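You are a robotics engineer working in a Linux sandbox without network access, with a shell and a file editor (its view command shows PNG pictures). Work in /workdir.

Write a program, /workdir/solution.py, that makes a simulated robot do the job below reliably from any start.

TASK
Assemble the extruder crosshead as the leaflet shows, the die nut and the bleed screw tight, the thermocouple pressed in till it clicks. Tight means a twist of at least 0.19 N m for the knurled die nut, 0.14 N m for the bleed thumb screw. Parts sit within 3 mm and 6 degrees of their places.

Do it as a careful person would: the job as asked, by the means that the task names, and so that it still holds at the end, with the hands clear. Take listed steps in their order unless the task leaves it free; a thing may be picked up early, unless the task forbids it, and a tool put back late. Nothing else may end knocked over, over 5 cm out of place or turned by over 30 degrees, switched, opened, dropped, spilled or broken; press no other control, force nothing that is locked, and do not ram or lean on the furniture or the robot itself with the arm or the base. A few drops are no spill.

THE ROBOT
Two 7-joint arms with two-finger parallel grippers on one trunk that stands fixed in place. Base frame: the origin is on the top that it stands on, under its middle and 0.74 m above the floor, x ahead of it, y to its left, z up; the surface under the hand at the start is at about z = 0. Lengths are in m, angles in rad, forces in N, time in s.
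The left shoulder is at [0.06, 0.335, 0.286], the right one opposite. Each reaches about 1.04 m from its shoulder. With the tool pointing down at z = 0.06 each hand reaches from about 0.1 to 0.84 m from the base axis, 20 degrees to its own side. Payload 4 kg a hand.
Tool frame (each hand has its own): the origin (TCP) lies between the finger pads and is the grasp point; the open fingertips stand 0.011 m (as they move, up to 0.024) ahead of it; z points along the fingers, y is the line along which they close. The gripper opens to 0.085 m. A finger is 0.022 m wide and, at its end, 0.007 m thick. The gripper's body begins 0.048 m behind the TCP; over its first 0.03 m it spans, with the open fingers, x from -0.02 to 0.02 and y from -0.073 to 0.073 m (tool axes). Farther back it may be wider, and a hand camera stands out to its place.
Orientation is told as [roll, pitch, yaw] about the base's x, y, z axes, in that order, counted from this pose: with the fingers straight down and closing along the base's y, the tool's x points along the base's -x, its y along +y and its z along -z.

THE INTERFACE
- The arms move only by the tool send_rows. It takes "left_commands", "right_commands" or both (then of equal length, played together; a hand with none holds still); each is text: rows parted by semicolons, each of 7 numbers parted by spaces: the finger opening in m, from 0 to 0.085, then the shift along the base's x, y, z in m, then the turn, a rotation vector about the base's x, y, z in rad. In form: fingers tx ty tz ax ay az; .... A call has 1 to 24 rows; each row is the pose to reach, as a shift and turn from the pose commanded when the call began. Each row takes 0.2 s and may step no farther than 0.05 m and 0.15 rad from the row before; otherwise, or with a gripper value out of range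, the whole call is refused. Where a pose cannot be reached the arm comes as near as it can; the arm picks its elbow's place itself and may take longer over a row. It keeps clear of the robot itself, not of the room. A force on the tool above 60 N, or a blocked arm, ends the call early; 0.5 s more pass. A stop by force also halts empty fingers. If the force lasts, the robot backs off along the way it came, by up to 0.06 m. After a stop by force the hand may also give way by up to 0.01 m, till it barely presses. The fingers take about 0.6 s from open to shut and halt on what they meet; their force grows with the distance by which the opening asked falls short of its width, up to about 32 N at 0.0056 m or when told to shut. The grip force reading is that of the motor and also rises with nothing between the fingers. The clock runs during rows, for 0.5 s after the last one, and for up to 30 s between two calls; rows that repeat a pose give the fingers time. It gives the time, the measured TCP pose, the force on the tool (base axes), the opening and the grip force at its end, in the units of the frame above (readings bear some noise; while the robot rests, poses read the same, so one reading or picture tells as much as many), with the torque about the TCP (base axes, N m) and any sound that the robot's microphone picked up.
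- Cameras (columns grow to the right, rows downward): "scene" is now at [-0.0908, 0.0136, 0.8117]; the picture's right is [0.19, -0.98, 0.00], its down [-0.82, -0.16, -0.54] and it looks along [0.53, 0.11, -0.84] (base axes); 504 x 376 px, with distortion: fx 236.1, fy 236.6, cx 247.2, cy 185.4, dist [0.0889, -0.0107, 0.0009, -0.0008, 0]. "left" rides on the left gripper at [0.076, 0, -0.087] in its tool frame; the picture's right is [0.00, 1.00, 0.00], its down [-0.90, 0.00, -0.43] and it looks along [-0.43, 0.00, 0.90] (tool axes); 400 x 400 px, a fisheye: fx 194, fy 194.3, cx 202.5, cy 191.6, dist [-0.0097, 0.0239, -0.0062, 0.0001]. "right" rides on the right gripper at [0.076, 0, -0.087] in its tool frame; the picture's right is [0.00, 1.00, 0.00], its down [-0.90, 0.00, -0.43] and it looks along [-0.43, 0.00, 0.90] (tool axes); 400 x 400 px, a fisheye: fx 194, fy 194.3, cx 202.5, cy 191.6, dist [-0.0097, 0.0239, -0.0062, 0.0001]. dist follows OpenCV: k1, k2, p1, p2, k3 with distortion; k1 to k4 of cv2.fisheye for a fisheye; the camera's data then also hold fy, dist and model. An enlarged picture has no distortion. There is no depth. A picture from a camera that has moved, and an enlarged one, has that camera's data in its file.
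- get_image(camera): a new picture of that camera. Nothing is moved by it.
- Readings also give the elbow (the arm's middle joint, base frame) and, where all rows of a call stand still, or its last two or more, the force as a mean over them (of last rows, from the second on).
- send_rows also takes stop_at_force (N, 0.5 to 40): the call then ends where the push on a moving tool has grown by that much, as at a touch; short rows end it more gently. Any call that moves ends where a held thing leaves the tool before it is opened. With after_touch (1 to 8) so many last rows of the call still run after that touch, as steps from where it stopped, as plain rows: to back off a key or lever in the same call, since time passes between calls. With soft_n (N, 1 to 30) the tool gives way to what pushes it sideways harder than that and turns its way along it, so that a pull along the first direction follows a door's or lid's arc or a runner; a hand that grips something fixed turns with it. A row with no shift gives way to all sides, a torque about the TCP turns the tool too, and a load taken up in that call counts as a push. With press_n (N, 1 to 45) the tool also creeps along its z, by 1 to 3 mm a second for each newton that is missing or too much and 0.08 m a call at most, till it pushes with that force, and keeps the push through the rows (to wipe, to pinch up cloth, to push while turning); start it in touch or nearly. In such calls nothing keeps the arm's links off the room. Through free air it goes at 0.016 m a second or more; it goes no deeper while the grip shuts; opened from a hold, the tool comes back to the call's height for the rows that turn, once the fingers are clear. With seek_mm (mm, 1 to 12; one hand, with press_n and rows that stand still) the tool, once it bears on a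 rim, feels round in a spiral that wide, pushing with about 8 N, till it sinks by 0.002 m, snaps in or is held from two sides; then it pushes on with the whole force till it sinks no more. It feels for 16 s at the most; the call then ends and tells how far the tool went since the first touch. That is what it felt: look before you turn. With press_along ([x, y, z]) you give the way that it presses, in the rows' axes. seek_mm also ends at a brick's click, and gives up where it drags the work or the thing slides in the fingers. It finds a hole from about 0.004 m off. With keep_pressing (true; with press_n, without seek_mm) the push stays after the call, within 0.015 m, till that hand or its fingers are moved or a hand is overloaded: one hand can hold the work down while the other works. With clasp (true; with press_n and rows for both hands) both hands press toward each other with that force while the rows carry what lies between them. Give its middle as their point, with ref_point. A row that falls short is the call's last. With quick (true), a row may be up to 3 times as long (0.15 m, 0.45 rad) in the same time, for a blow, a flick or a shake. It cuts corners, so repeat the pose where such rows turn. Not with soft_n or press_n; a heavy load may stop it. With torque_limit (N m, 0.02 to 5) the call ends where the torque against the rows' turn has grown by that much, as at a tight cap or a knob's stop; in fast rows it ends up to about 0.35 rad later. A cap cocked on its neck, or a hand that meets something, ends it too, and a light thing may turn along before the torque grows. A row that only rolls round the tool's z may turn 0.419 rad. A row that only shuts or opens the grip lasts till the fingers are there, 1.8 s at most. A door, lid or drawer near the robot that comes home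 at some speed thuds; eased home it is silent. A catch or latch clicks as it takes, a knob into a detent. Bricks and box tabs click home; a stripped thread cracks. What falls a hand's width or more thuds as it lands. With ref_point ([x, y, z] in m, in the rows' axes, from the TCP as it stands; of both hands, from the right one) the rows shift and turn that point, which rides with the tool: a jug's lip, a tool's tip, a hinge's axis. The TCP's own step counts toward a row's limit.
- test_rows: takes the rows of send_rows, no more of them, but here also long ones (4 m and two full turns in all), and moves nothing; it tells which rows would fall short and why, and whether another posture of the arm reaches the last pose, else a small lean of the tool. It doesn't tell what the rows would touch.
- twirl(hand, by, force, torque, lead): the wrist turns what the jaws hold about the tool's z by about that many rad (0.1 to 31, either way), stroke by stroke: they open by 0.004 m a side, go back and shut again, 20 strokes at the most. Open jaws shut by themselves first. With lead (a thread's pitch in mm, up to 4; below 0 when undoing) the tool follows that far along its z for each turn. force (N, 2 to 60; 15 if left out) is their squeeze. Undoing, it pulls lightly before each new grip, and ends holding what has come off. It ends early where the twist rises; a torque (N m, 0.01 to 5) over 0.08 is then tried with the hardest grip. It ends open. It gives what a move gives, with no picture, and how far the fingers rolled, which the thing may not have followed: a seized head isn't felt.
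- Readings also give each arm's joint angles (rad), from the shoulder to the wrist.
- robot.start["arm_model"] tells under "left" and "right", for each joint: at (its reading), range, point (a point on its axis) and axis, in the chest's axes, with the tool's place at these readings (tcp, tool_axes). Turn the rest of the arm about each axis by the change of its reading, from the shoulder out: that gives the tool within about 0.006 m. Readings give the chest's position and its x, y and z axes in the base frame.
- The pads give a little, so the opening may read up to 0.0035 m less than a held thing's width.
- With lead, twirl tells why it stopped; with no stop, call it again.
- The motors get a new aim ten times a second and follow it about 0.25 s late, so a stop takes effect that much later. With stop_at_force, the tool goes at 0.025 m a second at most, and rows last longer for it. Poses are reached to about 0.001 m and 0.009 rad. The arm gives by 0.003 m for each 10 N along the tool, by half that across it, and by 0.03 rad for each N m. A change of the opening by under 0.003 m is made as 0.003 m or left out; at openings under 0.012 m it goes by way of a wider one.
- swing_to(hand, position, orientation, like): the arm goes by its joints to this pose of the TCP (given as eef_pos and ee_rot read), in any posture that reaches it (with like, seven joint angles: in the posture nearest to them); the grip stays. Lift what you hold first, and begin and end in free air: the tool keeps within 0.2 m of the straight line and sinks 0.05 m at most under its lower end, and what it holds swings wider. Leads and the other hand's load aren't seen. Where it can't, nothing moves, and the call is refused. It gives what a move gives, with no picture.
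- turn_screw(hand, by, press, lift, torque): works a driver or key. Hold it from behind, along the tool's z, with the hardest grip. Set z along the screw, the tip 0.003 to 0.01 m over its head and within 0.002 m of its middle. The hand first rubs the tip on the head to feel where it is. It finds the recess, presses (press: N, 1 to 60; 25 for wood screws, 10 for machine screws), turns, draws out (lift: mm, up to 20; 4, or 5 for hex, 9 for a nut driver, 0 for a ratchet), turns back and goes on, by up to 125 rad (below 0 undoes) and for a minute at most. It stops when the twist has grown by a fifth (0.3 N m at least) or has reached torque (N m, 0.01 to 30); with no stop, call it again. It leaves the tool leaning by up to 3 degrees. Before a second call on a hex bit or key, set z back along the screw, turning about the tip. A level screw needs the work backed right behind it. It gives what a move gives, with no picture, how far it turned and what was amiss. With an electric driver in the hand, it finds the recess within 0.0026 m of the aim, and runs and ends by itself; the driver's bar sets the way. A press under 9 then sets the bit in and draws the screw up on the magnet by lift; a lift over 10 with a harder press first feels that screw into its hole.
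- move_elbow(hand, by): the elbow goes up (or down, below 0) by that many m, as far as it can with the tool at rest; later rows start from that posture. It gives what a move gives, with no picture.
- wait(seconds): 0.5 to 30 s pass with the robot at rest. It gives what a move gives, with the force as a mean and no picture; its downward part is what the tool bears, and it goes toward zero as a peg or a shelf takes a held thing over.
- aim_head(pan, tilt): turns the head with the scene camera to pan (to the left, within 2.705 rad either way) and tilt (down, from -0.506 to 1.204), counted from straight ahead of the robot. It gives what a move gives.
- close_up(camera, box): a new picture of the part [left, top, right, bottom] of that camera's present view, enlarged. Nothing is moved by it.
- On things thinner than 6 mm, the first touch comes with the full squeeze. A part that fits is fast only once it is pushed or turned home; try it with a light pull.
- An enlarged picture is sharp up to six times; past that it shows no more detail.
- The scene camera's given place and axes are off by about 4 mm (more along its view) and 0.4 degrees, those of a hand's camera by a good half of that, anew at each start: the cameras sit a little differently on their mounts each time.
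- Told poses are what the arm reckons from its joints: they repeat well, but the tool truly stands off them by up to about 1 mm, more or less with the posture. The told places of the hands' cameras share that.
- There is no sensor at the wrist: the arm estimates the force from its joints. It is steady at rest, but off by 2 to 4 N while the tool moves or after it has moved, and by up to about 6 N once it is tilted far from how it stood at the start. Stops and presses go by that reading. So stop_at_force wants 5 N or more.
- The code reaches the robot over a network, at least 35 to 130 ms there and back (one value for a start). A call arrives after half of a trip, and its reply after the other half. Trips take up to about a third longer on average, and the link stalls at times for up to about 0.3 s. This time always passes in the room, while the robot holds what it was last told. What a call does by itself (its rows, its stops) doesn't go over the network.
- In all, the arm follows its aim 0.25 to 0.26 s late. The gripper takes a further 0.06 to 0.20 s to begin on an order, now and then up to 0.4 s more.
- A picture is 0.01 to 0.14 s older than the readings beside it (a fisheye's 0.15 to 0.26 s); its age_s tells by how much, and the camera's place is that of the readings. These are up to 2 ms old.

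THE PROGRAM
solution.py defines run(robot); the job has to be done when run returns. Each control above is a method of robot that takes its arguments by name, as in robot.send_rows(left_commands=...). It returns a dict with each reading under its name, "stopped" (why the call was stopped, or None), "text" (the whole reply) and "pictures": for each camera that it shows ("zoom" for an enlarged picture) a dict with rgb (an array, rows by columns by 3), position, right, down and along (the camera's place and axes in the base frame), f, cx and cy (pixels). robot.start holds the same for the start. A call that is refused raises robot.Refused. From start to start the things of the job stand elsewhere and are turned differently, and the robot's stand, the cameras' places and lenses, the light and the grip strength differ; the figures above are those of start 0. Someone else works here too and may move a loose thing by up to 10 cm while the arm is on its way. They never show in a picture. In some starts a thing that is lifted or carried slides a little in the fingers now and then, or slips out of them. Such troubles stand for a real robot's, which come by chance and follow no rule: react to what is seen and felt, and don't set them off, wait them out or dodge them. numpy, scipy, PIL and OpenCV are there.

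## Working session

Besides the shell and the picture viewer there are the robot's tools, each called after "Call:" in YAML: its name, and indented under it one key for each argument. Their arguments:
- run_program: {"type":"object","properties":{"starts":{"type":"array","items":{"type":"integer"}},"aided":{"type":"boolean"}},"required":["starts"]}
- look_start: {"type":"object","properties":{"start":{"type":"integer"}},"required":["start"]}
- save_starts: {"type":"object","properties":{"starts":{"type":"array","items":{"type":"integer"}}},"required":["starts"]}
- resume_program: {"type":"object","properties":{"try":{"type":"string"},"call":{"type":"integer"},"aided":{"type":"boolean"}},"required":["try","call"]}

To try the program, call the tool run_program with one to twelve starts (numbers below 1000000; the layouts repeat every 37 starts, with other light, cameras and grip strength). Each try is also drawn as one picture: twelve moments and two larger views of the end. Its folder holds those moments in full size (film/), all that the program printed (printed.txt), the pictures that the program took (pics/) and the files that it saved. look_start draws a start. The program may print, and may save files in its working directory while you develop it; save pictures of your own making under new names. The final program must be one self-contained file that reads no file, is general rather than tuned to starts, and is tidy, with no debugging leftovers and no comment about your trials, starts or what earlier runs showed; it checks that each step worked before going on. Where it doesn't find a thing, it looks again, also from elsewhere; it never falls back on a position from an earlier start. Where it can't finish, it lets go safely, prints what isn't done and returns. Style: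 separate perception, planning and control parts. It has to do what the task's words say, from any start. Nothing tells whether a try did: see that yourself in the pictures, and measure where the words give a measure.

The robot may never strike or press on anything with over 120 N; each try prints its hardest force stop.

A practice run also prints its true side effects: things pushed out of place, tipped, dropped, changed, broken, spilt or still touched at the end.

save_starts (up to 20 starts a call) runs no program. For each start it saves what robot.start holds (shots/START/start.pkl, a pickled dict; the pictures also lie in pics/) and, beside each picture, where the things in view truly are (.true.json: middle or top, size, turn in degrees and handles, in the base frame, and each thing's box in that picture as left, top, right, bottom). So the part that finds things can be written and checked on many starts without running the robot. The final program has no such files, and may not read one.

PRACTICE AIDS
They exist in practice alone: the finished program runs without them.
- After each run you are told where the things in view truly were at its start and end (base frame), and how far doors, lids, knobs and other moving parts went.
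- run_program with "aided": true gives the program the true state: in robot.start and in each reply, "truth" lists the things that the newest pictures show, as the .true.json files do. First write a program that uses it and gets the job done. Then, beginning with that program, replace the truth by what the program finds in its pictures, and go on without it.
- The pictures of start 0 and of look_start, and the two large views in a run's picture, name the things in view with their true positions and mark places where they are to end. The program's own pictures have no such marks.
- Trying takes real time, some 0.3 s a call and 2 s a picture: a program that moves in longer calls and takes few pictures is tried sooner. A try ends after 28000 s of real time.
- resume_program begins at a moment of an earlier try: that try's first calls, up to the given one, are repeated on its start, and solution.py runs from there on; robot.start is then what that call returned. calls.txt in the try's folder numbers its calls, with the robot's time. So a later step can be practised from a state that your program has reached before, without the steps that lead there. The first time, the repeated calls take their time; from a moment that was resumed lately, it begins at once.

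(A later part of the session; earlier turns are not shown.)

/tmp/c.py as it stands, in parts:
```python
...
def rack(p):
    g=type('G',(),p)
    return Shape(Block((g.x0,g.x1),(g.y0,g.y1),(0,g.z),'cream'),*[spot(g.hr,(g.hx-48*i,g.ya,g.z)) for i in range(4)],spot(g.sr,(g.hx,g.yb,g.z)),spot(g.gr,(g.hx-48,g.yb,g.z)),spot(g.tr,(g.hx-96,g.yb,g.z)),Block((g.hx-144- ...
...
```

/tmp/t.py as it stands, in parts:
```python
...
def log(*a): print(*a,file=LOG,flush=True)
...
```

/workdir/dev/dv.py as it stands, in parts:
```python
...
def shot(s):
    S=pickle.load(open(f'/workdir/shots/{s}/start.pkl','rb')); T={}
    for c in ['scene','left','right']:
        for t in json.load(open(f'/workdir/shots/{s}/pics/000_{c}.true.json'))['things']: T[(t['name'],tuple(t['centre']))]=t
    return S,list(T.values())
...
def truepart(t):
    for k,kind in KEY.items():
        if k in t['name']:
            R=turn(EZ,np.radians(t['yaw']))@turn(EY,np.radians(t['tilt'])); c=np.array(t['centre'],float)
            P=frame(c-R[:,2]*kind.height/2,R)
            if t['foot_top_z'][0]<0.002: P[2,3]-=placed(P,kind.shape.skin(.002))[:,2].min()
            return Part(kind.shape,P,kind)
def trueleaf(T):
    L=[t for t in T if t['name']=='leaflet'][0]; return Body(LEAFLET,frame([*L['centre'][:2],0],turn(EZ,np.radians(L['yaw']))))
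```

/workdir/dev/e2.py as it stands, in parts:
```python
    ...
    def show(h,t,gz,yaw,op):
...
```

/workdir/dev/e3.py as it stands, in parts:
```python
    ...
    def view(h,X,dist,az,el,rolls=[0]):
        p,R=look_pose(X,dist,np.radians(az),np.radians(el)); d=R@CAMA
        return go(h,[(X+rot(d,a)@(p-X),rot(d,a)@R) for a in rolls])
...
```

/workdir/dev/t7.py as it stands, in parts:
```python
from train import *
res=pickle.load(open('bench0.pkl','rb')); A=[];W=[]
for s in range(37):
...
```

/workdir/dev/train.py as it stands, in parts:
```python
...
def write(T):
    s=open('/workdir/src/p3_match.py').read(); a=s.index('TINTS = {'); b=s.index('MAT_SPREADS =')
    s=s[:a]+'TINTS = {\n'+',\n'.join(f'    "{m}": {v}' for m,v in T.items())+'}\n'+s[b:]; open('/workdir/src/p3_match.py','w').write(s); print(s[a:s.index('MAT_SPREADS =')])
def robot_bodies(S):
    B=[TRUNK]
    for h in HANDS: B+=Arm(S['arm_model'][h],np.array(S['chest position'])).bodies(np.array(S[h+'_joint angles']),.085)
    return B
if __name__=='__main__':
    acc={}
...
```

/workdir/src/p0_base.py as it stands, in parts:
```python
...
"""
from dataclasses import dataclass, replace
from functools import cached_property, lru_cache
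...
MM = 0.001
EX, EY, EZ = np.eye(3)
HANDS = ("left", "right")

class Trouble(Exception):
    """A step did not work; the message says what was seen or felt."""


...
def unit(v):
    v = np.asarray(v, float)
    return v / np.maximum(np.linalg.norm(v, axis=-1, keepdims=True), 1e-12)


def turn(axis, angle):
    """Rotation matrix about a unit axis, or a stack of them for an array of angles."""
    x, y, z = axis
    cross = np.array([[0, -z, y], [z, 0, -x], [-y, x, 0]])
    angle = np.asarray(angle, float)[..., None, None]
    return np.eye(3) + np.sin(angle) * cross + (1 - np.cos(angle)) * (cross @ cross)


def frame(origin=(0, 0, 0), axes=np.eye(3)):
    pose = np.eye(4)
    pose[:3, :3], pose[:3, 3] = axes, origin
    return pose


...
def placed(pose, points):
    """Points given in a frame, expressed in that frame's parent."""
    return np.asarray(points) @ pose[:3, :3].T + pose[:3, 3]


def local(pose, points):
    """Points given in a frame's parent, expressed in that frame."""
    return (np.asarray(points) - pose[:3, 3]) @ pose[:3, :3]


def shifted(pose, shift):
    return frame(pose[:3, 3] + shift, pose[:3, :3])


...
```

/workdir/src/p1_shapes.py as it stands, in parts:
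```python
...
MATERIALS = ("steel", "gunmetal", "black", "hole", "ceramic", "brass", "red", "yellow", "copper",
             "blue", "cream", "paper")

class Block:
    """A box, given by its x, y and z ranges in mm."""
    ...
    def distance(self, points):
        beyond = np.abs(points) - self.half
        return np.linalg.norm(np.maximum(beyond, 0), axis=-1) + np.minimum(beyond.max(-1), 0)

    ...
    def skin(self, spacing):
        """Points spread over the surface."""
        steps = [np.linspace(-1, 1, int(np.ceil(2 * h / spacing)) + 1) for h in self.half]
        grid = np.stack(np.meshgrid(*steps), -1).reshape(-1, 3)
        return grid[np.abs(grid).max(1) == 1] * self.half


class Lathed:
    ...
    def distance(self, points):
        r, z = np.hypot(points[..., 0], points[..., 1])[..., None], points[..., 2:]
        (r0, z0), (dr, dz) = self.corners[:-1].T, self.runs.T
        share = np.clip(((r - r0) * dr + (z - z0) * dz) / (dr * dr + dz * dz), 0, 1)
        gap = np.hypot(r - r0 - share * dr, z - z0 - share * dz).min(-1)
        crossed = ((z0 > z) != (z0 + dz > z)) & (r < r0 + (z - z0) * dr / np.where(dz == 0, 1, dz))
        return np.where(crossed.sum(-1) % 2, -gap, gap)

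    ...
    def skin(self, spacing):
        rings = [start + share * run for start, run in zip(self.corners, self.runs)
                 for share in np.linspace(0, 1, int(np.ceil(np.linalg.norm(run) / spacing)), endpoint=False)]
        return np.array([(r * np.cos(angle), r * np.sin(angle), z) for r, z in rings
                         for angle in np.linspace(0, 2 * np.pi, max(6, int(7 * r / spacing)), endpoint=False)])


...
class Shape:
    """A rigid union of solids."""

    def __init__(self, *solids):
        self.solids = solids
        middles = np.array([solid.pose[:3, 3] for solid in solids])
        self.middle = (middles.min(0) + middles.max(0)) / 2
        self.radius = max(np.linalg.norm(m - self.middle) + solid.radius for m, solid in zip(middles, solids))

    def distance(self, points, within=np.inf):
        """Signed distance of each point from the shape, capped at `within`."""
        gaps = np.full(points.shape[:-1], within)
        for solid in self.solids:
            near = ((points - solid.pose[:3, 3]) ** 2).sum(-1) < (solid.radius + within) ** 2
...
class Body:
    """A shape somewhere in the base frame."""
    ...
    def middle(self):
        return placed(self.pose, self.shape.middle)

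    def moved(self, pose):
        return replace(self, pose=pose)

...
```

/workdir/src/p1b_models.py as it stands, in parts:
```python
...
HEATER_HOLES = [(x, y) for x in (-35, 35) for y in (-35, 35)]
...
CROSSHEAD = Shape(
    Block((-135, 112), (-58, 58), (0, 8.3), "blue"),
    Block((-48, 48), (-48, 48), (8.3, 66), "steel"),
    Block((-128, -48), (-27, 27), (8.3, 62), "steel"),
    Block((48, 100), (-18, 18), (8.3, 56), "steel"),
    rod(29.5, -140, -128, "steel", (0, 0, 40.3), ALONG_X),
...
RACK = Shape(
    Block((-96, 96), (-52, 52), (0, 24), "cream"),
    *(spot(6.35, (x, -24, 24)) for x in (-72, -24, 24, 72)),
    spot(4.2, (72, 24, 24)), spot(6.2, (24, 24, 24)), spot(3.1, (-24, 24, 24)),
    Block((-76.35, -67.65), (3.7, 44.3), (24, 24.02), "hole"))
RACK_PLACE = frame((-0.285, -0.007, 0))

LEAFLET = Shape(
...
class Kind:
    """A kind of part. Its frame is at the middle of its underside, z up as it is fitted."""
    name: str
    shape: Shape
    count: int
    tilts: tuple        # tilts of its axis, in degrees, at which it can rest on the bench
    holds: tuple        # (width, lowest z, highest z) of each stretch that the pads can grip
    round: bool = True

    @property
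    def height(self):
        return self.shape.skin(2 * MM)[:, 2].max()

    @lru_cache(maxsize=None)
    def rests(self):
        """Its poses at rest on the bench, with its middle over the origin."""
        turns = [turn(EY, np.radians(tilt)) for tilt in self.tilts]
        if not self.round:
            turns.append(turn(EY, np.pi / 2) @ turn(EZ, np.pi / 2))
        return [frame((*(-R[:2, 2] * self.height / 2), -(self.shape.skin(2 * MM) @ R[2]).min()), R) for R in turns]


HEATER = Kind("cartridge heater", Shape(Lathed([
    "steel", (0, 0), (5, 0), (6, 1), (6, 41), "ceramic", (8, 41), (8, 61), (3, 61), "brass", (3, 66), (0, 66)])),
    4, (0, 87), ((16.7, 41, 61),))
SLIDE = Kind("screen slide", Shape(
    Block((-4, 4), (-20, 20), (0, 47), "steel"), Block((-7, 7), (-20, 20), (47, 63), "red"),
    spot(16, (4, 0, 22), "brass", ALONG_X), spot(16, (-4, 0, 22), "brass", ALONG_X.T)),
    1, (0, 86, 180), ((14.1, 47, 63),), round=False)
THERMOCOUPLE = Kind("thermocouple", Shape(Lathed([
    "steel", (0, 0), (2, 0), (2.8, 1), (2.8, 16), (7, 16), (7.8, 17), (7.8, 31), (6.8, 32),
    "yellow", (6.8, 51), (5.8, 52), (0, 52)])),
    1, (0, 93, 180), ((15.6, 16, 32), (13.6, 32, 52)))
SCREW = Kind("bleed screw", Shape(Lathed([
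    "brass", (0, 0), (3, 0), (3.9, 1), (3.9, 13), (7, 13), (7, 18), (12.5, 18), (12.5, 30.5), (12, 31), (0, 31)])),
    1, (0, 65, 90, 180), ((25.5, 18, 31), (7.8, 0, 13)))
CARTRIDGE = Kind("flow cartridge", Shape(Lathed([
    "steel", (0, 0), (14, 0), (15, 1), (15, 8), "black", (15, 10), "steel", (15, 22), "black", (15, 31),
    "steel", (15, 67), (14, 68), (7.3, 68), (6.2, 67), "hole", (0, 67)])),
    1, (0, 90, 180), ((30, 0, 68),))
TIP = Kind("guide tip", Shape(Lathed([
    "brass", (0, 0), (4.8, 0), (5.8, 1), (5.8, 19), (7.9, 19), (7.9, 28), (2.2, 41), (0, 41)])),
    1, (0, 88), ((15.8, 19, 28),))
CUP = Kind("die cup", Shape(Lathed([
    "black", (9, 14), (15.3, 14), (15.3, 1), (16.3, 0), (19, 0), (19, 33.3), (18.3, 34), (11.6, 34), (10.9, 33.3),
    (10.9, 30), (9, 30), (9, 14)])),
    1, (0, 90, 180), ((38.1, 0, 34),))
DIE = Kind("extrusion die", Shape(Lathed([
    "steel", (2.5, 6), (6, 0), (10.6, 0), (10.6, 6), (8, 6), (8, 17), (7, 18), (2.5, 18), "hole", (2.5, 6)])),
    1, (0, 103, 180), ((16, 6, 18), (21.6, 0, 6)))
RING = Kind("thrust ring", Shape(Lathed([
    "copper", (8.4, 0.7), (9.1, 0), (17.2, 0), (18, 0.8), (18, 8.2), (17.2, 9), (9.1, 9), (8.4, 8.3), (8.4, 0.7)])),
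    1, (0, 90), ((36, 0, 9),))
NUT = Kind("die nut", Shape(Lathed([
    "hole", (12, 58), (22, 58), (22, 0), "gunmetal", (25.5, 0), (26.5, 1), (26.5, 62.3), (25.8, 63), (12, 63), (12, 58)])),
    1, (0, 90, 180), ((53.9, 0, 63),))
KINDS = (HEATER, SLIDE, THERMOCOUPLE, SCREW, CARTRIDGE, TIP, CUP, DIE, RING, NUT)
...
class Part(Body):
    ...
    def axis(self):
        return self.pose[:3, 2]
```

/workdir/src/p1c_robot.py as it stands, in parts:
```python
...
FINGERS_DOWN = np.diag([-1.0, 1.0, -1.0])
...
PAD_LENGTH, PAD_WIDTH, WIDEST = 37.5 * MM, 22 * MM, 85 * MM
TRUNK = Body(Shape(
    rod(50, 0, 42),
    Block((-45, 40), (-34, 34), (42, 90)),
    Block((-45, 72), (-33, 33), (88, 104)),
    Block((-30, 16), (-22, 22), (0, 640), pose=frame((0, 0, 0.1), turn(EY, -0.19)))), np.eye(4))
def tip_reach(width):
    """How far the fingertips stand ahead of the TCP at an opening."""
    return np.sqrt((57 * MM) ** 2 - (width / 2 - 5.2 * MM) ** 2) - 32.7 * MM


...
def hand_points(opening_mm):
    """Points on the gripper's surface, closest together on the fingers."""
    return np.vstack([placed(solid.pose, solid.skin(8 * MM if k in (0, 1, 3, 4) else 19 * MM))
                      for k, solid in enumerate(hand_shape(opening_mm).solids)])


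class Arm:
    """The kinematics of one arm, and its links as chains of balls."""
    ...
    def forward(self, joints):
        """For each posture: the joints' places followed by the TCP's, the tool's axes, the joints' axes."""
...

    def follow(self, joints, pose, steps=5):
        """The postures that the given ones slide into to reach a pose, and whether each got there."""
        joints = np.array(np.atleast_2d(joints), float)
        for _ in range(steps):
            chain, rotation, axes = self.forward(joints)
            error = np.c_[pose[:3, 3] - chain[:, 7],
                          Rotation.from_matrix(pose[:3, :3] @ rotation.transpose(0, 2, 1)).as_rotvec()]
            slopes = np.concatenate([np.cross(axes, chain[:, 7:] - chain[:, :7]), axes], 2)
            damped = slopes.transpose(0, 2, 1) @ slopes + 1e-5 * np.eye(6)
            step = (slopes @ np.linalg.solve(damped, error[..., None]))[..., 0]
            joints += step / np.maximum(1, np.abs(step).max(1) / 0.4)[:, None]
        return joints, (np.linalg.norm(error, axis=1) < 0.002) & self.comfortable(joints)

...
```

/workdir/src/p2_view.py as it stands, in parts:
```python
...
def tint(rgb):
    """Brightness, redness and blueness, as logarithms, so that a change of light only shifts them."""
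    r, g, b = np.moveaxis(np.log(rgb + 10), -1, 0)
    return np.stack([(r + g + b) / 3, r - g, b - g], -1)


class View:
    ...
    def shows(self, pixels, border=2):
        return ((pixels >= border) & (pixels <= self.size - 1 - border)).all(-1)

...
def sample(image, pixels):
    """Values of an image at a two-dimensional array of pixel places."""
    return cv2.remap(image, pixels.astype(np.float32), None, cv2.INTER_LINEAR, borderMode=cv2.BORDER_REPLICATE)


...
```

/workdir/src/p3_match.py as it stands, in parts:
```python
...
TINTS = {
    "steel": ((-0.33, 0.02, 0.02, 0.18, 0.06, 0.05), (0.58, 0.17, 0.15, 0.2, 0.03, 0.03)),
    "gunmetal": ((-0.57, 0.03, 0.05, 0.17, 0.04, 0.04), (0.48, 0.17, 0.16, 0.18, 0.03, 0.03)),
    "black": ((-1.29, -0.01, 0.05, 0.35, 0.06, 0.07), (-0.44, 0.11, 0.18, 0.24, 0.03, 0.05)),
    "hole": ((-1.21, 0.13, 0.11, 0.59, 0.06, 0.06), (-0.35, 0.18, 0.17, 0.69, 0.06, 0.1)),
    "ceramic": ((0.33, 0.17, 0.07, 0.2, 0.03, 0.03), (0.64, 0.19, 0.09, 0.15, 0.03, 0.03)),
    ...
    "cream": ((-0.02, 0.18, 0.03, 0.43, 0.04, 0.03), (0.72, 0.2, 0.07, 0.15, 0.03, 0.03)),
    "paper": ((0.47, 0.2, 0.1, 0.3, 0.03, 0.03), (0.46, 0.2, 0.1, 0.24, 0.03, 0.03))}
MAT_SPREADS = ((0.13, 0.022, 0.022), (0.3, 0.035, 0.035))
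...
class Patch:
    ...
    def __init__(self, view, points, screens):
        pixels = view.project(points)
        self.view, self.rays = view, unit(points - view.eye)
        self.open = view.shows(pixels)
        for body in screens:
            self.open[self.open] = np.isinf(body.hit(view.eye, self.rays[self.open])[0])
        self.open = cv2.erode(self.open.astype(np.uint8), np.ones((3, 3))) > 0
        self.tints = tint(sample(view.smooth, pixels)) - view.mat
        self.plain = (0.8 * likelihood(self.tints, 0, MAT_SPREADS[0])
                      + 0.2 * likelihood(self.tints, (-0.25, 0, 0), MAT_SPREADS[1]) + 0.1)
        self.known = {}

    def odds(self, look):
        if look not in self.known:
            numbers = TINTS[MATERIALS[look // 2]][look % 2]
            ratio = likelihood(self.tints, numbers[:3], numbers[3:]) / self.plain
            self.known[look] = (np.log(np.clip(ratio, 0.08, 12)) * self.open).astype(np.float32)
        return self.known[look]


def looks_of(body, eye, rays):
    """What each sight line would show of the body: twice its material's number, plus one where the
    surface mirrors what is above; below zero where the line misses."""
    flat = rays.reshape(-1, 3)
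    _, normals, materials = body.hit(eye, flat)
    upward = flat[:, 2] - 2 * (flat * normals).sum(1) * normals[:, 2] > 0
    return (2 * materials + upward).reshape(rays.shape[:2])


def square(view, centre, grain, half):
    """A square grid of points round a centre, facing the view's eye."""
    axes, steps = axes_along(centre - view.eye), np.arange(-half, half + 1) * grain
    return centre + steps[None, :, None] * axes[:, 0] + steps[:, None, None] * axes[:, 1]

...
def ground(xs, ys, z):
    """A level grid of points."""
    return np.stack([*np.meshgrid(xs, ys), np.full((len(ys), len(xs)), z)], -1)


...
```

View /workdir/pics/m.png

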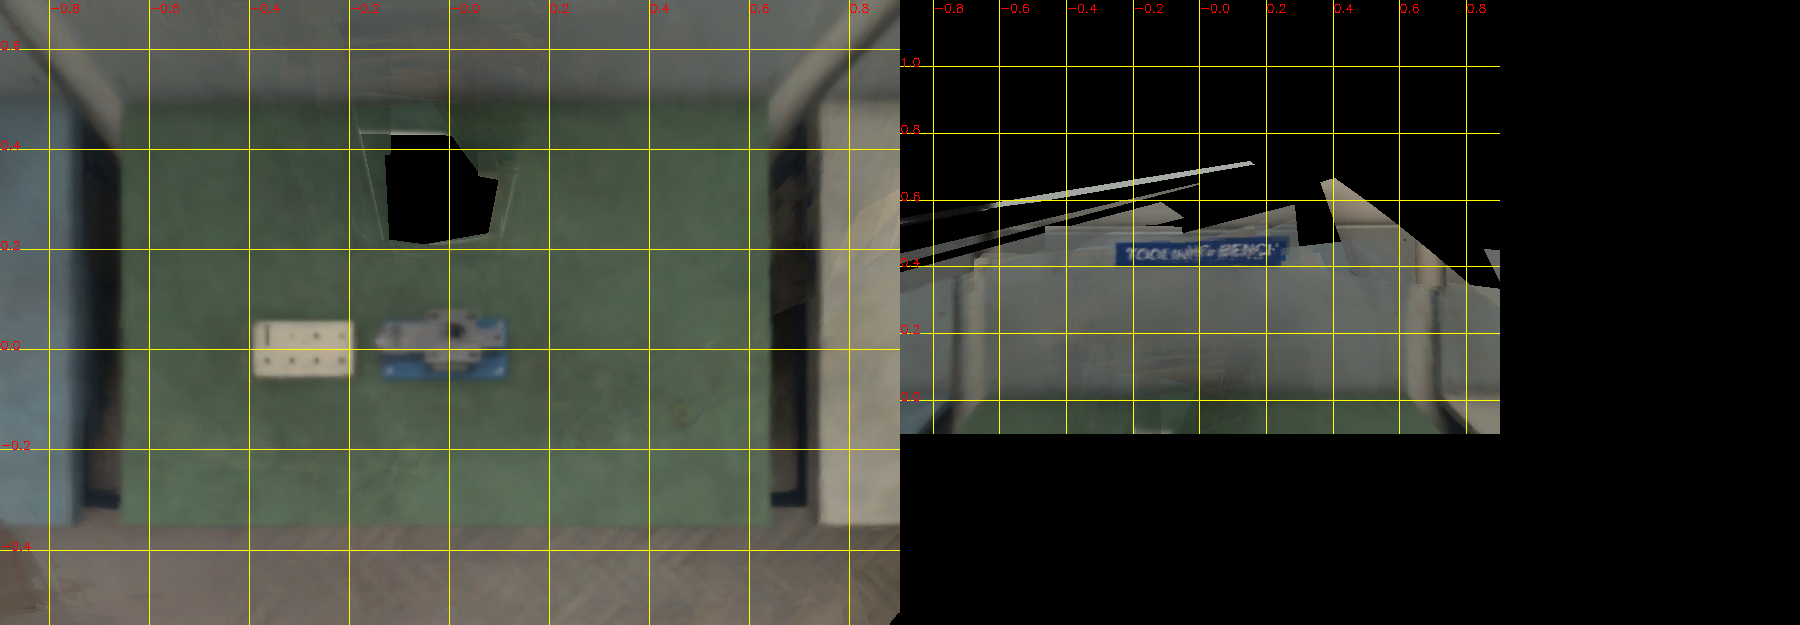

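```bash
cd /workdir; python3 - <<'E'
s=open('src/p1_shapes.py').read()
s=s.replace('"blue", "cream", "paper")','"blue", "cream", "paper", "wall")')
s=s.replace('''    """A rigid union of solids."""

    def __init__(self, *solids):
        self.solids = solids
''','''    """A rigid union of solids. A backdrop is a shape of one plain colour, against which others show."""

    def __init__(self, *solids, backdrop=False):
        self.solids, self.backdrop = solids, backdrop
''')
open('src/p1_shapes.py','w').write(s)
s=open('src/p1b_models.py').read()
s=s.replace('''(24, 24.02), "hole"))
RACK_PLACE = frame((-0.285, -0.007, 0))
''','''(24, 24.02), "hole"), backdrop=True)
RACK_PLACE = frame((-0.285, -0.006, 0))

MAT = Block((-655, 645), (-350, 500), (-30, 0))
WALL = Shape(Block((-1500, 1500), (490, 600), (0, 540), "wall"),
             *(Block((side * 640, side * 730), (370, 520), (0, 900), "wall") for side in (-1, 1)), backdrop=True)
''')
s=s.replace('''    holds: tuple        # (width, lowest z, highest z) of each stretch that the pads can grip
''','''    widths: tuple       # (width along y, lowest z, highest z) of each stretch that the pads can grip
    depths: tuple = ()  # the same along x, for a part that is not round
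''').replace('''    round: bool = True

    @property
    def height''','''
    @property
    def round(self):
        return not self.depths

    @cached_property
    def height''')
s=s.replace("4, (0, 87), ((16.7, 41, 61),))","4, (0, 87), ((12, 1, 41), (16.7, 41, 61)))")
s=s.replace("((14.1, 47, 63),), round=False)","((40, 0, 63),), ((8, 0, 47), (14.1, 47, 63)))")
s=s.replace("((25.5, 18, 31), (7.8, 0, 13))","((7.8, 1, 13), (14, 13, 18), (25.5, 18, 31))")
s=s.replace("((15.8, 19, 28),)","((11.6, 1, 19), (15.8, 19, 28))")
s=s.replace("((16, 6, 18), (21.6, 0, 6))","((21.6, 0, 6), (16, 6, 17))")
open('src/p1b_models.py','w').write(s)
s=open('src/p3_match.py').read()
a=s.index('        self.open = view.shows(pixels)'); b=s.index('def looks_of')
s=s[:a]+'''        self.tints = tint(sample(view.smooth, pixels)) - view.mat
        self.plain = (0.8 * likelihood(self.tints, 0, MAT_SPREADS[0])
                      + 0.2 * likelihood(self.tints, (-0.25, 0, 0), MAT_SPREADS[1]) + 0.1)
        self.open, self.backed, self.known = view.shows(pixels), np.zeros(points.shape[:2], bool), {}
        for body in screens:
            covered = cv2.dilate(np.uint8(looks_of(body, view.eye, self.rays) >= 0), np.ones((3, 3))) > 0
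            if body.shape.backdrop:
                looks = 2 * body.shape.solids[0].material + np.arange(2)
                self.plain[covered] += sum(self.likelihood(look)[covered] for look in looks)
                self.backed |= covered
            else:
                self.open &= ~covered

    def likelihood(self, look):
        numbers = TINTS[MATERIALS[look // 2]][look % 2]
        return likelihood(self.tints, numbers[:3], numbers[3:])

    def odds(self, look):
        """Log odds for one look; a backdrop may hide what is sought, so it speaks less against it."""
        if look not in self.known:
            ratio = np.clip(self.likelihood(look) / self.plain, np.where(self.backed, 0.5, 0.08), 12)
            self.known[look] = np.float32(np.log(ratio) * self.open)
        return self.known[look]


'''+s[b:]
s=s.replace('''0.24, 0.03, 0.03))}''','''0.24, 0.03, 0.03)),
    "wall": ((0.12, 0.12, 0.15, 0.25, 0.03, 0.03), (0.12, 0.12, 0.15, 0.25, 0.03, 0.03))}''')
open('src/p3_match.py','w').write(s)

s=open('src/p1c_robot.py').read()
a=s.index('    def follow(self'); 
s=s[:a]+'''    def follow(self, joints, poses, steps=5):
        """The postures that the given ones slide into to reach the poses, and whether each got there."""
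        joints = np.array(np.atleast_2d(joints), float)
        for _ in range(steps):
            chain, rotation, axes = self.forward(joints)
            error = np.c_[poses[..., :3, 3] - chain[:, 7],
                          Rotation.from_matrix(poses[..., :3, :3] @ rotation.transpose(0, 2, 1)).as_rotvec()]
            slopes = np.concatenate([np.cross(axes, chain[:, 7:] - chain[:, :7]), axes], 2)
            damped = slopes.transpose(0, 2, 1) @ slopes + 1e-5 * np.eye(6)
            step = (slopes @ np.linalg.solve(damped, error[..., None]))[..., 0]
            joints += step / np.maximum(1, np.abs(step).max(1) / 0.4)[:, None]
        return joints, (np.linalg.norm(error, axis=1) < 0.002) & self.comfortable(joints)

    def comfortable(self, joints):
        """Whether each posture keeps off the joints' limits and off a straight elbow."""
        return ((joints > self.low + 0.09) & (joints < self.high - 0.09)).all(-1) & (joints[..., 3] > 0.3)

    def postures(self, poses):
        """Postures that nearly reach a stack of poses, with the elbow swivelled out of its highest
        place by various angles. Returns each one's pose number, joints and swivel."""
        number, swivel = (grid.ravel() for grid in np.meshgrid(np.arange(len(poses)), self.SWIVELS))
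        span = poses[number, :3, 3] - self.hand * poses[number, :3, 2] - self.shoulder
        cosine = ((span * span).sum(1) - self.upper ** 2 - self.fore ** 2) / (2 * self.upper * self.fore)
        bend, span = np.arccos(np.clip(cosine, -1, 1)), unit(span)
        up = unit(EZ - span * span[:, 2:])
        out = np.cos(swivel)[:, None] * up + np.sin(swivel)[:, None] * np.cross(span, up)
        lift = np.arctan2(self.fore * np.sin(bend), self.upper + self.fore * cosine)[:, None]
        z, y = np.cos(lift) * span + np.sin(lift) * out, np.cross(out, span)
        upper = np.stack([np.cross(y, z), y, z], 2)
        wrist = (upper @ turn(EY, bend)).transpose(0, 2, 1) @ poses[number, :3, :3] @ self.tool.T

        def euler(m, s):
            return np.c_[np.arctan2(s * m[:, 1, 2], s * m[:, 0, 2]), s * np.arccos(np.clip(m[:, 2, 2], -1, 1)),
                         np.arctan2(s * m[:, 2, 1], -s * m[:, 2, 0])]

        joints = np.vstack([np.c_[euler(upper, s), bend, euler(wrist, t)]
                            for s in (1, -1) for t in (1, -1)]) * self.axes.sum(1)
        keep = self.comfortable(joints)
        return np.tile(number, 4)[keep], joints[keep], np.tile(swivel, 4)[keep]
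'''
open('src/p1c_robot.py','w').write(s)
s=open('src/p0_base.py').read()
s=s.replace('''    pose = np.eye(4)
    pose[:3, :3], pose[:3, 3] = axes, origin
    return pose
''','''    """A pose as a 4 by 4 matrix, or a stack of them."""
    pose = np.zeros((*np.broadcast_shapes(np.shape(origin)[:-1], np.shape(axes)[:-2]), 4, 4))
    pose[..., :3, :3], pose[..., :3, 3], pose[..., 3, 3] = axes, origin, 1
    return pose
''')
s=s.replace('''    return np.asarray(points) @ pose[:3, :3].T + pose[:3, 3]
''','''    if pose.ndim > 2:
        return points @ pose[..., :3, :3].swapaxes(-1, -2) + pose[..., None, :3, 3]
    return np.asarray(points) @ pose[:3, :3].T + pose[:3, 3]
''')
s=s.replace("return frame(pose[:3, 3] + shift, pose[:3, :3])","return frame(pose[..., :3, 3] + shift, pose[..., :3, :3])")
open('src/p0_base.py','w').write(s)
E
cat > src/p5_plan.py <<'E'


# ======================================================================================
# Planning: free space and routes
# ======================================================================================

LOOKOUT = 25 * MM       # clearances are told apart up to this
TRAVEL_ROOM = 14 * MM   # wanted all along a swing
JOINT_LEVERS = np.array([0.7, 0.7, 0.6, 0.6, 0.35, 0.35, 0.12])


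def effort(start, end):
    """The cost of moving between postures."""
    change = np.abs(end - start)
    return 0.25 * change.max(-1) + 0.1 * change.sum(-1)


class Space:
    """Where one arm may go while the other stands still."""

    def __init__(self, arm, things, bulky, other_arm):
        self.arm = arm
        self.obstacles = ([(body, 0) for body in things] + [(body, 8 * MM) for body in bulky]
                          + [(TRUNK, 4 * MM)] + [(body, 15 * MM) for body in other_arm])

    def room(self, points, radii=0.0, own_column=True):
        """How far each point, or a ball round it, stays from everything."""
        reach = LOOKOUT + np.max(radii)
        gaps = np.minimum(points[..., 2], reach)
        for body, margin in self.obstacles + [(self.arm.column, 8 * MM)] * own_column:
            gaps = np.minimum(gaps, body.distance(points, reach + margin) - margin)
        return np.minimum(gaps - radii, LOOKOUT)

    def arm_room(self, joints):
        """How far the links stay from everything in each posture, the arm's own hand included."""
        chain, rotation, _ = self.arm.forward(joints)
        balls, radii = self.arm.balls(chain), self.arm.RADII
        hand = placed(frame(chain[:, 7], rotation), np.array([(0, 0, -0.01), (0.04, 0, -0.1), (0.04, 0, -0.16)]))
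        to_itself = np.linalg.norm(hand[:, :, None] - balls[:, None, :6], axis=3).min((1, 2)) - 0.125
        return np.minimum.reduce([self.room(balls[:, :6], radii[:6], own_column=False).min(1),
                                  self.room(balls[:, 6:], radii[6:]).min(1), to_itself])

    def whole_room(self, joints, points):
        """The same with the hand and what it holds, given as points in the tool frame."""
        chain, rotation, _ = self.arm.forward(joints)
        return np.minimum(self.arm_room(joints), self.room(placed(frame(chain[:, 7], rotation), points)).min(1))

    def passes(self, start, end, points):
        """Whether the straight way between two postures is clear; its ends may be in tighter places."""
        shares = np.linspace(0, 1, int(np.abs(end - start) @ JOINT_LEVERS / 0.03) + 3)
        rooms = self.whole_room(start + shares[:, None] * (end - start), points)
        travelled = shares * (np.abs(end - start) @ JOINT_LEVERS)
        eased = np.minimum(rooms[0] + 0.05 * travelled, rooms[-1] + 0.05 * travelled[::-1]) - 2 * MM
        return bool((rooms >= np.minimum(eased, TRAVEL_ROOM)).all())

    def route(self, start, end, points):
        """Postures to swing through, one after the other, or None if no clear way is found."""
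        if self.passes(start, end, points):
            return [end]
        random = np.random.default_rng(0)
        ends = np.array([start, end])
        raised = [self.arm.follow(ends, shifted(np.array([*map(self.arm.tool_pose, ends)]), lift * EZ))[0]
                  for lift in (0.07, 0.15, 0.25)]
        middles = (start + end) / 2 + random.normal(0, 0.4, (60, 7)) - random.uniform(0, 0.9, (60, 1)) * np.eye(7)[1]
        middles[:, 3] -= random.uniform(0, 0.8, 60)
        stops = np.vstack([*raised, np.mean(raised, axis=1), middles])
        stops = stops[self.arm.comfortable(stops) & (self.whole_room(stops, points) > TRAVEL_ROOM + 2 * MM)]
        leaving, arriving = [], []
        for stop in stops[np.argsort(effort(start, stops) + effort(stops, end))]:
            leaves, arrives = self.passes(start, stop, points), self.passes(stop, end, points)
            if leaves and arrives:
                return [stop, end]
            for first, second in ([(stop, other) for other in arriving[:3] if leaves]
                                  + [(other, stop) for other in leaving[:3] if arrives]):
                if self.passes(first, second, points):
                    return [first, second, end]
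            leaving, arriving = leaving + [stop] * leaves, arriving + [stop] * arrives
        return None

    def reaching(self, poses):
        """The postures that reach a stack of poses with the links clear: pose numbers, joints, costs."""
        numbers, joints, swivels = self.arm.postures(poses)
        if not len(numbers):
            return numbers, joints, swivels
        rooms = self.arm_room(joints)
        slack = np.minimum(joints - self.arm.low, self.arm.high - joints).min(1)
        costs = (0.5 * swivels ** 2 + 30 * (LOOKOUT - rooms).clip(0) + 2 * (0.4 - slack).clip(0)
                 + 2 * (0.5 - np.abs(joints[:, 5])).clip(0) + (0.8 - joints[:, 3]).clip(0) + (np.abs(joints[:, 2]) > 2))
        keep = rooms > 6 * MM
        return numbers[keep], joints[keep], costs[keep]


# ======================================================================================
# Planning: grips, and the legs by which a part gets to its seat
# ======================================================================================

STEEPEST = np.radians(68)   # the most that the tool leans from the upright near the bench
TAKING_GAP, LEAVING_GAP = 6 * MM, 4 * MM    # between each open pad and the part


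@dataclass(eq=False)
class Grip:
    pose: np.ndarray    # of the tool, in the part's frame
    width: float
    pitch: int = 0      # degrees between the fingers and the part's own downward axis
    cost: float = 0.0

    def opening(self, gap):
        return min(round((self.width + 2 * gap) / MM), round(WIDEST / MM))

    def corners(self, gap):
        """The corners of the fingertips, shut and open, in the part's frame."""
        half, tip = self.width / 2, tip_reach(self.width)
        return placed(self.pose, [(x * PAD_WIDTH / 2, y * out, tip) for x in (-1, 1) for y in (-1, 1)
                                  for out in (half, half + gap + 7 * MM)])


@lru_cache(maxsize=None)
def grips(kind):
    """The ways in which the pads can hold a part across its axis."""
    found = {}
    heights = np.arange(0, kind.height, 0.5 * MM) + 0.25 * MM
    for spin, stretches in ((0, kind.widths), (np.pi / 2, kind.depths))[:2 - kind.round]:
        widths = sum(width * MM * ((heights > low * MM) & (heights < high * MM)) for width, low, high in stretches)
        for pitch in range(-165, 181, 15):
            axes = turn(EZ, spin) @ turn(EY, np.radians(pitch)) @ FINGERS_DOWN
            for depth in (8,) if pitch % 180 == 0 else (-2, 1, 4, 8):
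                for level in np.arange(-6 * MM, kind.height + 8 * MM, (1 if pitch % 180 == 0 else 3) * MM):
                    ahead, aside = (heights - level) * axes[2, 2] - depth * MM, np.abs((heights - level) * axes[2, 0])
                    inset = np.minimum.reduce([-ahead, ahead + PAD_LENGTH, PAD_WIDTH / 2 - aside])
                    width = widths[inset > -1.5 * MM].max(initial=0)
                    contact = 0.5 * MM * np.sum((inset > 0) & (widths == width))
                    pose = frame(level * EZ + (depth * MM - tip_reach(width)) * axes[:, 2], axes)
                    behind = local(pose, kind.shape.skin(4 * MM))
                    fits = not ((behind[:, 2] < -14 * MM) & (np.abs(behind[:, 1]) > width / 2 + MM)).any()
                    if width and contact >= 5 * MM and fits and behind[:, 2].min() > -40 * MM:
                        cost = 100 * max(0, 16 * MM - contact) + 0.5 * (width < widths.max() - 3 * MM)
                        found[spin, pitch, depth, level] = Grip(pose, width, pitch, cost + 0.02 * (8 - depth))
    return tuple(found.values())


@dataclass(eq=False)
class Stop:
    """How one hand gets at a part: down from a hover to the tool's pose, and back the same way."""
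    tool: np.ndarray
    hover: np.ndarray
    joints: np.ndarray  # at the hover
    cost: float


class Station:
    """A pose of a part at which a hand may take or leave it; a round part may be spun about its axis."""

    def __init__(self, part, spaces, choice, gap, rise=0.1, enclosed=False):
        self.part, self.spaces, self.choice = part, spaces, choice
        self.gap, self.rise, self.enclosed = gap, rise, enclosed
        spins = np.radians(range(0, 360, 15 if part.kind.round else 180))
        self.frames = part.pose @ frame(axes=turn(EZ, spins))
        downward = np.array([grip.pose[:3, 1:3] for grip in choice]).transpose(0, 2, 1) @ self.frames[:, 2, :3].T
        roll, lean = np.abs(downward[:, 0]), np.arccos(np.clip(-downward[:, 1], -1, 1))
        self.costs = np.where((lean < STEEPEST) & (roll < 0.55), 0.9 * lean ** 1.5 + 2 * roll, np.inf)
        tried = np.nonzero(np.isfinite(self.costs))
        corners = placed(self.frames[tried[1]], np.array([grip.corners(gap) for grip in choice])[tried[0]])
        rooms = np.max([space.room(corners).min(1) for space in spaces.values()], axis=0)
        self.costs[tried] += np.where(rooms > 1.4 * MM, 150 * (4 * MM - rooms).clip(0), np.inf)
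        self.known = {}

    def stops(self, hand, number):
        """The ways in which a hand can use the grip of that number here, the best first."""
        if (hand, number) not in self.known:
            tools = self.frames @ self.choice[number].pose
            ways = [np.tile(self.part.axis if self.enclosed else EZ, (len(tools), 1))]
            if not self.enclosed and self.choice[number].pitch:
                ways.append(unit(0.15 * EZ - tools[:, :3, 2]))
            found = (self.stops_along(self.spaces[hand], number, tools, way) for way in ways)
            self.known[hand, number] = next((stops for stops in found if stops), [])
        return self.known[hand, number]

    def stops_along(self, space, number, tools, ways):
        grip, usable = self.choice[number], np.isfinite(self.costs[number])
        tools, ways, costs = tools[usable], ways[usable], self.costs[number, usable]
        spins, joints, strains = space.reaching(tools)
        if not len(spins):
            return []
        points = hand_points(grip.opening(self.gap))
        load = local(grip.pose, self.part.shape.skin(6 * MM))
        rises = np.array([0, 0.12, 0.3, 0.5, 0.75, 1]) * self.rise
        for spin in np.unique(spins):
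            path = shifted(tools[spin], rises[:, None] * ways[spin])
            swept = placed(path[:2], points)
            tight = min(space.room(swept).min(), self.part.distance(swept, LOOKOUT).min())
            if tight > MM:
                hand_rooms = space.room(placed(path[2:], points)).min(1)
                load_rooms = space.room(placed(path[-1 if self.enclosed else 1:], load)).min(1)
                aside = space.room(swept[0, swept[0, :, 2] > 12 * MM]).min()
                if hand_rooms.min() > 2 * MM and load_rooms.min() > MM and min(hand_rooms[-1], load_rooms[-1]) > 8 * MM:
                    costs[spin] += 80 * max(0, 10 * MM - min(aside, hand_rooms.min()))
                    continue
            costs[spin] = np.inf
        order = np.argsort(costs[spins] + strains)[:np.isfinite(costs[spins]).sum()][:60]
        if not len(order):
            return []
        spins, strains, hovers = spins[order], strains[order], shifted(tools, self.rise * ways)
        above, reached = space.arm.follow(joints[order], hovers[spins], 4)
        reached &= (space.arm_room(above) > 10 * MM) & (np.abs(above - joints[order]).max(1) < 0.9)
        return [Stop(tools[spin], hovers[spin], posture, costs[spin] + strain)
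                for spin, posture, strain in zip(spins[reached], above[reached], strains[reached])]


@dataclass(eq=False)
class Leg:
    """One hand takes a part at one station and leaves it at the next."""
    hand: str
    grip: Grip
    pick: Stop
    target: Station
    cost: float


def best_leg(source, target, joints, upright_only=False, patience=3):
    """The cheapest leg between two stations for arms that stand in the given postures, or None."""
    choice = source.choice
    bounds = np.array([grip.cost + (np.inf if upright_only and grip.pitch else 0) for grip in choice])
    bounds += source.costs.min(1) + target.costs.min(1)
    best, tries = None, Counter()
    for number in np.argsort(bounds)[:np.isfinite(bounds).sum()]:
        grip = choice[number]
        if best and bounds[number] + 1.2 > best.cost:
            break
        tries[grip.pitch, grip.width] += 1
        for hand in joints if tries[grip.pitch, grip.width] <= patience else ():
            picks = source.stops(hand, number)
            places = picks and target.stops(hand, number)
            if places:
                here, there = (np.array([stop.joints for stop in stops]) for stops in (picks, places))
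                onward = (effort(here[:, None], there) + [stop.cost for stop in places]).min(1)
                costs = grip.cost + effort(joints[hand], here) + [stop.cost for stop in picks] + onward
                if not best or costs.min() < best.cost:
                    best = Leg(hand, grip, picks[costs.argmin()], target, costs.min())
    return best


def first_leg(source, seat, rests, joints, upright_only):
    """The first of the fewest legs from a part's place to its seat, by way of rests on the bench."""
    @lru_cache(maxsize=None)
    def plan(start, legs):
        if legs == 1:
            leg = best_leg(start, seat, joints, upright_only)
            return leg and (leg.cost, leg)
        plans = []
        for rest in rests():
            onward = rest is not start and plan(rest, legs - 1)
            leg = onward and best_leg(start, rest, joints, patience=2)
            if leg:
                plans.append((leg.cost + onward[0], leg))
            if len(plans) == 3:
                break
        return min(plans, key=lambda found: found[0], default=None)

    return next((found[1] for found in (plan(source, legs) for legs in (1, 2, 3)) if found), None)
E
sed -i 's/^from dataclasses/from collections import Counter\nfrom dataclasses/' src/p0_base.py
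cat >> src/p1b_models.py <<'E'


@dataclass(eq=False)
class Seat:
    """Where a part belongs on the crosshead (mm)."""
    kind: Kind
    place: tuple        # of the part's underside, when it is home
    mouth: float        # how far above that it first meets its hole's rim
    clear: float        # how far above that it is clear of all that it goes over
    twist: float = 0.0  # N m to which it is screwed tight
    lead: float = 0.0   # of its thread

    def pose(self, crosshead):
        return shifted(crosshead.pose, crosshead.pose[:3, :3] @ self.place * MM)


# The steps, in the leaflet's order.
SEATS = (*(Seat(HEATER, (x, y, 25), 41, 41) for x, y in HEATER_HOLES),
         Seat(SLIDE, (-104, 0, 15), 47, 47),
         Seat(THERMOCOUPLE, (-68, 0, 46), 16, 16),
         Seat(SCREW, (82, 0, 43), 13, 13, twist=0.19, lead=1.25),
         Seat(CARTRIDGE, (0, 0, 28), 54, 54),
         Seat(TIP, (0, 0, 77), 19, 19),
         Seat(CUP, (0, 0, 82), 14, 36),
         Seat(DIE, (0, 0, 112), 4, 6),
         Seat(RING, (0, 0, 118), 12, 12),
         Seat(NUT, (0, 0, 69), 13, 61, twist=0.25, lead=2))
E
cat > src/p6_planner.py <<'E'


class Planner:
    """Plans for either hand in the scene as it is known, with the other hand parked."""

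    def __init__(self, arms, scene):
        self.arms, self.scene, self.parks = arms, scene, {}

    def space(self, hand, other_joints, without=None):
        things = [body for body in self.scene.things() if body is not without]
        return Space(self.arms[hand], things, self.scene.bulky(), self.arms[other(hand)].bodies(other_joints, WIDEST))

    def parked(self, hand, joints):
        """A high posture, out of the other arm's way and out of the head's view."""
        outward = -1 if hand == "left" else 1
        choice = np.array([(outward * bearing, -0.3, 0, 1.3, 0, 1.5, np.clip(joints[hand][6], -2.8, 2.8))
                           for bearing in (0.7, 0.35, 0, -0.3)])
        rooms = Space(self.arms[hand], [], self.scene.bulky(), []).whole_room(choice, hand_points(85))
        return choice[rooms.round(3).argmax()]

    def spaces(self, joints, without=None):
        return {hand: self.space(hand, self.parked(other(hand), joints), without) for hand in HANDS}

    def seat_station(self, seat, spaces, choice):
        part = Part(seat.kind.shape, seat.pose(self.scene.crosshead), seat.kind)
        return Station(part, spaces, choice, LEAVING_GAP, max(seat.clear + 35, 60) * MM, enclosed=True)

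    def free_spots(self, without):
        """A few places on the bench, seen to be empty, that suit both hands."""
        spots = self.scene.seen_places()
        bodies = [*self.scene.things(), *self.scene.bulky(), TRUNK, *(arm.column for arm in self.arms.values())]
        room = np.min([body.distance(spots + 0.02 * EZ, 0.12) for body in bodies if body is not without], axis=0)
        stretch = np.array([np.linalg.norm((spots - arm.shoulder)[:, :2], axis=1) for arm in self.arms.values()])
        merit = 2 * room - (np.abs(stretch - 0.47) - 0.08).clip(0).sum(0)
        merit[(room < 0.05) | (self.scene.inset(spots) < 0.08)] = -np.inf
        chosen = []
        while len(chosen) < 3 and np.isfinite(merit.max()):
            chosen.append(spots[merit.argmax()])
            merit[np.linalg.norm(spots - chosen[-1], axis=1) < 0.12] = -np.inf
        return chosen

    def leg(self, part, seat, joints):
        """The next leg that brings a part toward its seat, or None."""
        spaces, kind = self.spaces(joints, part), part.kind

        @lru_cache(maxsize=None)
        def rests():
            poses = [frame(spot, turn(EZ, yaw)) @ rest for rest in kind.steady_rests() for spot in self.free_spots(part)
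                     for yaw in np.radians(range(0, 360, 360 if kind.round and abs(rest[2, 2]) > 0.99 else 45))]
            return [Station(part.moved(pose), spaces, grips(kind), TAKING_GAP) for pose in poses]

        source = Station(part, spaces, grips(kind), TAKING_GAP, enclosed=self.scene.racked(part))
        return first_leg(source, self.seat_station(seat, spaces, grips(kind)), rests, joints, seat.twist > 0)
E
cat > src/p4_scene.py <<'E'


# ======================================================================================
# Perception: the scene as it is known
# ======================================================================================

class Scene:
    def __init__(self, crosshead):
        self.crosshead, self.rack = crosshead, Body(RACK, crosshead.pose @ RACK_PLACE)
        self.leaflet, self.loose, self.fitted = None, [], []
        self.cells = ground(np.arange(-0.64, 0.64, 0.02), np.arange(-0.34, 0.49, 0.02), 0).reshape(-1, 3)
        self.seen = np.zeros(len(self.cells), bool)

    @property
    def wall(self):
        return Body(WALL, self.crosshead.pose)

    def things(self):
        return [self.crosshead, self.rack, *self.fitted, *self.loose]

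    def bulky(self):
        return [self.wall, self.leaflet]

    def seen_places(self):
        return placed(self.crosshead.pose, self.cells[self.seen])

    def inset(self, points):
        """How far inside the bench's edge each point lies."""
        return (MAT.half - np.abs(local(self.crosshead.pose @ MAT.pose, points)))[..., :2].min(-1)

    def racked(self, part):
        """Whether a part stands in one of the rack's holes."""
        return self.rack.distance(part.pose[None, :3, 3], 0.01)[0] < -2 * MM
E
python3 - <<'E'
s=open('/workdir/src/p0_base.py').read()
s=s.replace('''class Trouble(''','''def other(hand):
    return HANDS[hand == "left"]


class Trouble(''')
open('/workdir/src/p0_base.py','w').write(s)
s=open('/workdir/src/p1b_models.py').read()
s=s.replace('''for R in turns]

''','''for R in turns]

    def steady_rests(self):
        """The rests in which it is safe to set it down: on a broad end or on its side."""
        def steady(rest):
            points = placed(rest, self.shape.skin(2 * MM))
            return np.linalg.norm(points[points[:, 2] < 0.3 * MM, :2], axis=1).max() > 4 * MM
        return [rest for rest in self.rests() if steady(rest)]

''',1)
open('/workdir/src/p1b_models.py','w').write(s)
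E
cd dev; cat > t8.py <<'E'
from train import *
res=pickle.load(open('bench0.pkl','rb'))
def build(s):
    S,T=shot(s); sc=Scene(Body(CROSSHEAD,res[s][0])); sc.leaflet=trueleaf(T); sc.loose=[truepart(t) for t in T if t['name']!='leaflet']; sc.seen[:]=True
    arms={h:Arm(S['arm_model'][h],np.array(S['chest position'])) for h in HANDS}
    return S,sc,Planner(arms,sc)
def sim(s):
    S,sc,pl=build(s); J={h:np.array(S[h+'_joint angles']) for h in HANDS}; t0=time.time(); out=[]; nv=0
    def go(h,q,pts,part=None):
        r=pl.space(h,J[other(h)],part).route(J[h],q,pts); J[h]=q
        return '!' if r is None else '+'*(len(r)-1)
    out.append(''.join(go(h,pl.parked(h,J),hand_points(85)) for h in HANDS))
    for seat in SEATS:
        c=[p for p in sc.loose if p.kind is seat.kind]; w=seat.kind.name.split()[-1][:4]+':'
        if not c: out.append(w+'absent'); continue
        p=c[0]
        for k in range(4):
            leg=pl.leg(p,seat,J)
            if not leg: w+='NONE%s'%p.middle.round(2); break
            h=leg.hand; w+=go(other(h),pl.parked(other(h),J),hand_points(85))+h[0]+'%d'%leg.grip.pitch+go(h,leg.pick.joints,hand_points(leg.grip.opening(TAKING_GAP)))
            st=leg.target.stops(h,leg.target.choice.index(leg.grip)); b=min(st,key=lambda x:x.cost+effort(J[h],x.joints))
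            w+=go(h,b.joints,np.vstack([hand_points(leg.grip.opening(0)),local(leg.grip.pose,p.shape.skin(.006))]),p)+('(%.0f)'%leg.cost if leg.cost>4.5 else '')
            sc.loose.remove(p); p=leg.target.part
            if leg.target.enclosed: sc.fitted.append(p); break
            sc.loose.append(p); w+='>%d>'%np.degrees(np.arccos(p.axis[2]))
        out.append(w)
    print(s,'%.0fs'%(time.time()-t0),' '.join(o for o in out if o and not re.fullmatch(r'\w+:[lr]0\+?',o)),flush=True)
if __name__=='__main__':
    t=time.time(); print([len(grips(k)) for k in KINDS],time.time()-t)
    for s in map(int,sys.argv[1:]): sim(s)
E
export OMP_NUM_THREADS=1 OPENBLAS_NUM_THREADS=1; timeout 500 python3 t8.py 5 0 3
```

```text
[1593, 3412, 1192, 817, 1998, 939, 1219, 580, 499, 1748] 1.433539628982544
5 50s ther:r-60+(6) cart:l-15 cup:l0!! die:l0!! ring:l-15 nut:l0++
0 39s heat:r-15 heat:l-15 ther:l-90+>92>r-60++
3 54s heat:r15+ heat:l45 slid:l30 ther:r-60+(5) scre:l45++>65>+r0 ring:l-15++
```

```bash
cd /workdir/dev; export OMP_NUM_THREADS=1 OPENBLAS_NUM_THREADS=1; python3 -m cProfile -s cumtime t8.py 5 | grep -v importlib | head -42 | cut -c1-130
```

```text
[1593, 3412, 1192, 817, 1998, 939, 1219, 580, 499, 1748] 1.8468694686889648
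5 56s ther:r-60+(6) cart:l-15 cup:l0!! die:l0!! ring:l-15 nut:l0++
         5977738 function calls (5962919 primitive calls) in 58.840 seconds

   Ordered by: cumulative time

   ncalls  tottime  percall  cumtime  percall filename:lineno(function)
    397/1    0.007    0.000   58.849   58.849 {built-in method builtins.exec}
        1    0.001    0.001   58.849   58.849 t8.py:1(<module>)
        1    0.002    0.002   56.390   56.390 t8.py:7(sim)
     7099    1.412    0.000   52.553    0.007 p5_plan.py:26(room)
   148572    9.996    0.000   51.551    0.000 p1_shapes.py:189(distance)
       13    0.007    0.001   31.781    2.445 p6_planner.py:42(leg)
    39728    6.008    0.000   25.418    0.001 p1_shapes.py:143(distance)
   843270   24.957    0.000   24.957    0.000 {method 'reduce' of 'numpy.ufunc' objects}
       41    0.001    0.000   24.518    0.598 t8.py:9(go)
       41    0.005    0.000   24.451    0.596 p5_plan.py:56(route)
      421    0.010    0.000   24.412    0.058 p5_plan.py:43(whole_room)
      373    0.030    0.000   23.755    0.064 p5_plan.py:48(passes)
   321962    0.237    0.000   20.048    0.000 {method 'sum' of 'numpy.ndarray' objects}
   321962    0.144    0.000   19.811    0.000 _methods.py:49(_sum)
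   210/93    0.000    0.000   19.692    0.212 {built-in method builtins.next}
       13    0.000    0.000   19.692    1.515 p5_plan.py:243(first_leg)
       26    0.000    0.000   19.691    0.757 p5_plan.py:260(<genexpr>)
       13    0.000    0.000   19.690    1.515 p5_plan.py:245(plan)
       13    0.007    0.001   19.690    1.515 p5_plan.py:220(best_leg)
      130    0.003    0.000   19.662    0.151 p5_plan.py:168(stops)
      199    0.000    0.000   19.654    0.099 p5_plan.py:176(<genexpr>)
      246    0.001    0.000   19.654    0.080 p5_plan.py:175(<genexpr>)
      129    0.093    0.001   19.653    0.152 p5_plan.py:179(stops_along)
       26    0.087    0.003   11.950    0.460 p5_plan.py:154(__init__)
       13    0.009    0.001    8.466    0.651 p6_planner.py:24(seat_station)
    14826    4.323    0.000    5.486    0.000 p1_shapes.py:73(distance)
    29853    1.022    0.000    5.208    0.000 p1_shapes.py:20(distance)
      609    0.042    0.000    3.416    0.006 p5_plan.py:34(arm_room)
    67088    0.054    0.000    2.670    0.000 {method 'max' of 'numpy.ndarray' objects}
    67088    0.032    0.000    2.616    0.000 _methods.py:41(_amax)
   105569    2.551    0.000    2.572    0.000 p0_base.py:63(local)
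       10    0.792    0.079    1.846    0.185 p5_plan.py:118(grips)
      129    0.009    0.000    1.726    0.013 p5_plan.py:80(reaching)
    33107    0.494    0.000    1.696    0.000 _linalg.py:2623(norm)
       56    0.003    0.000    1.595    0.028 __init__.py:1(<module>)
```

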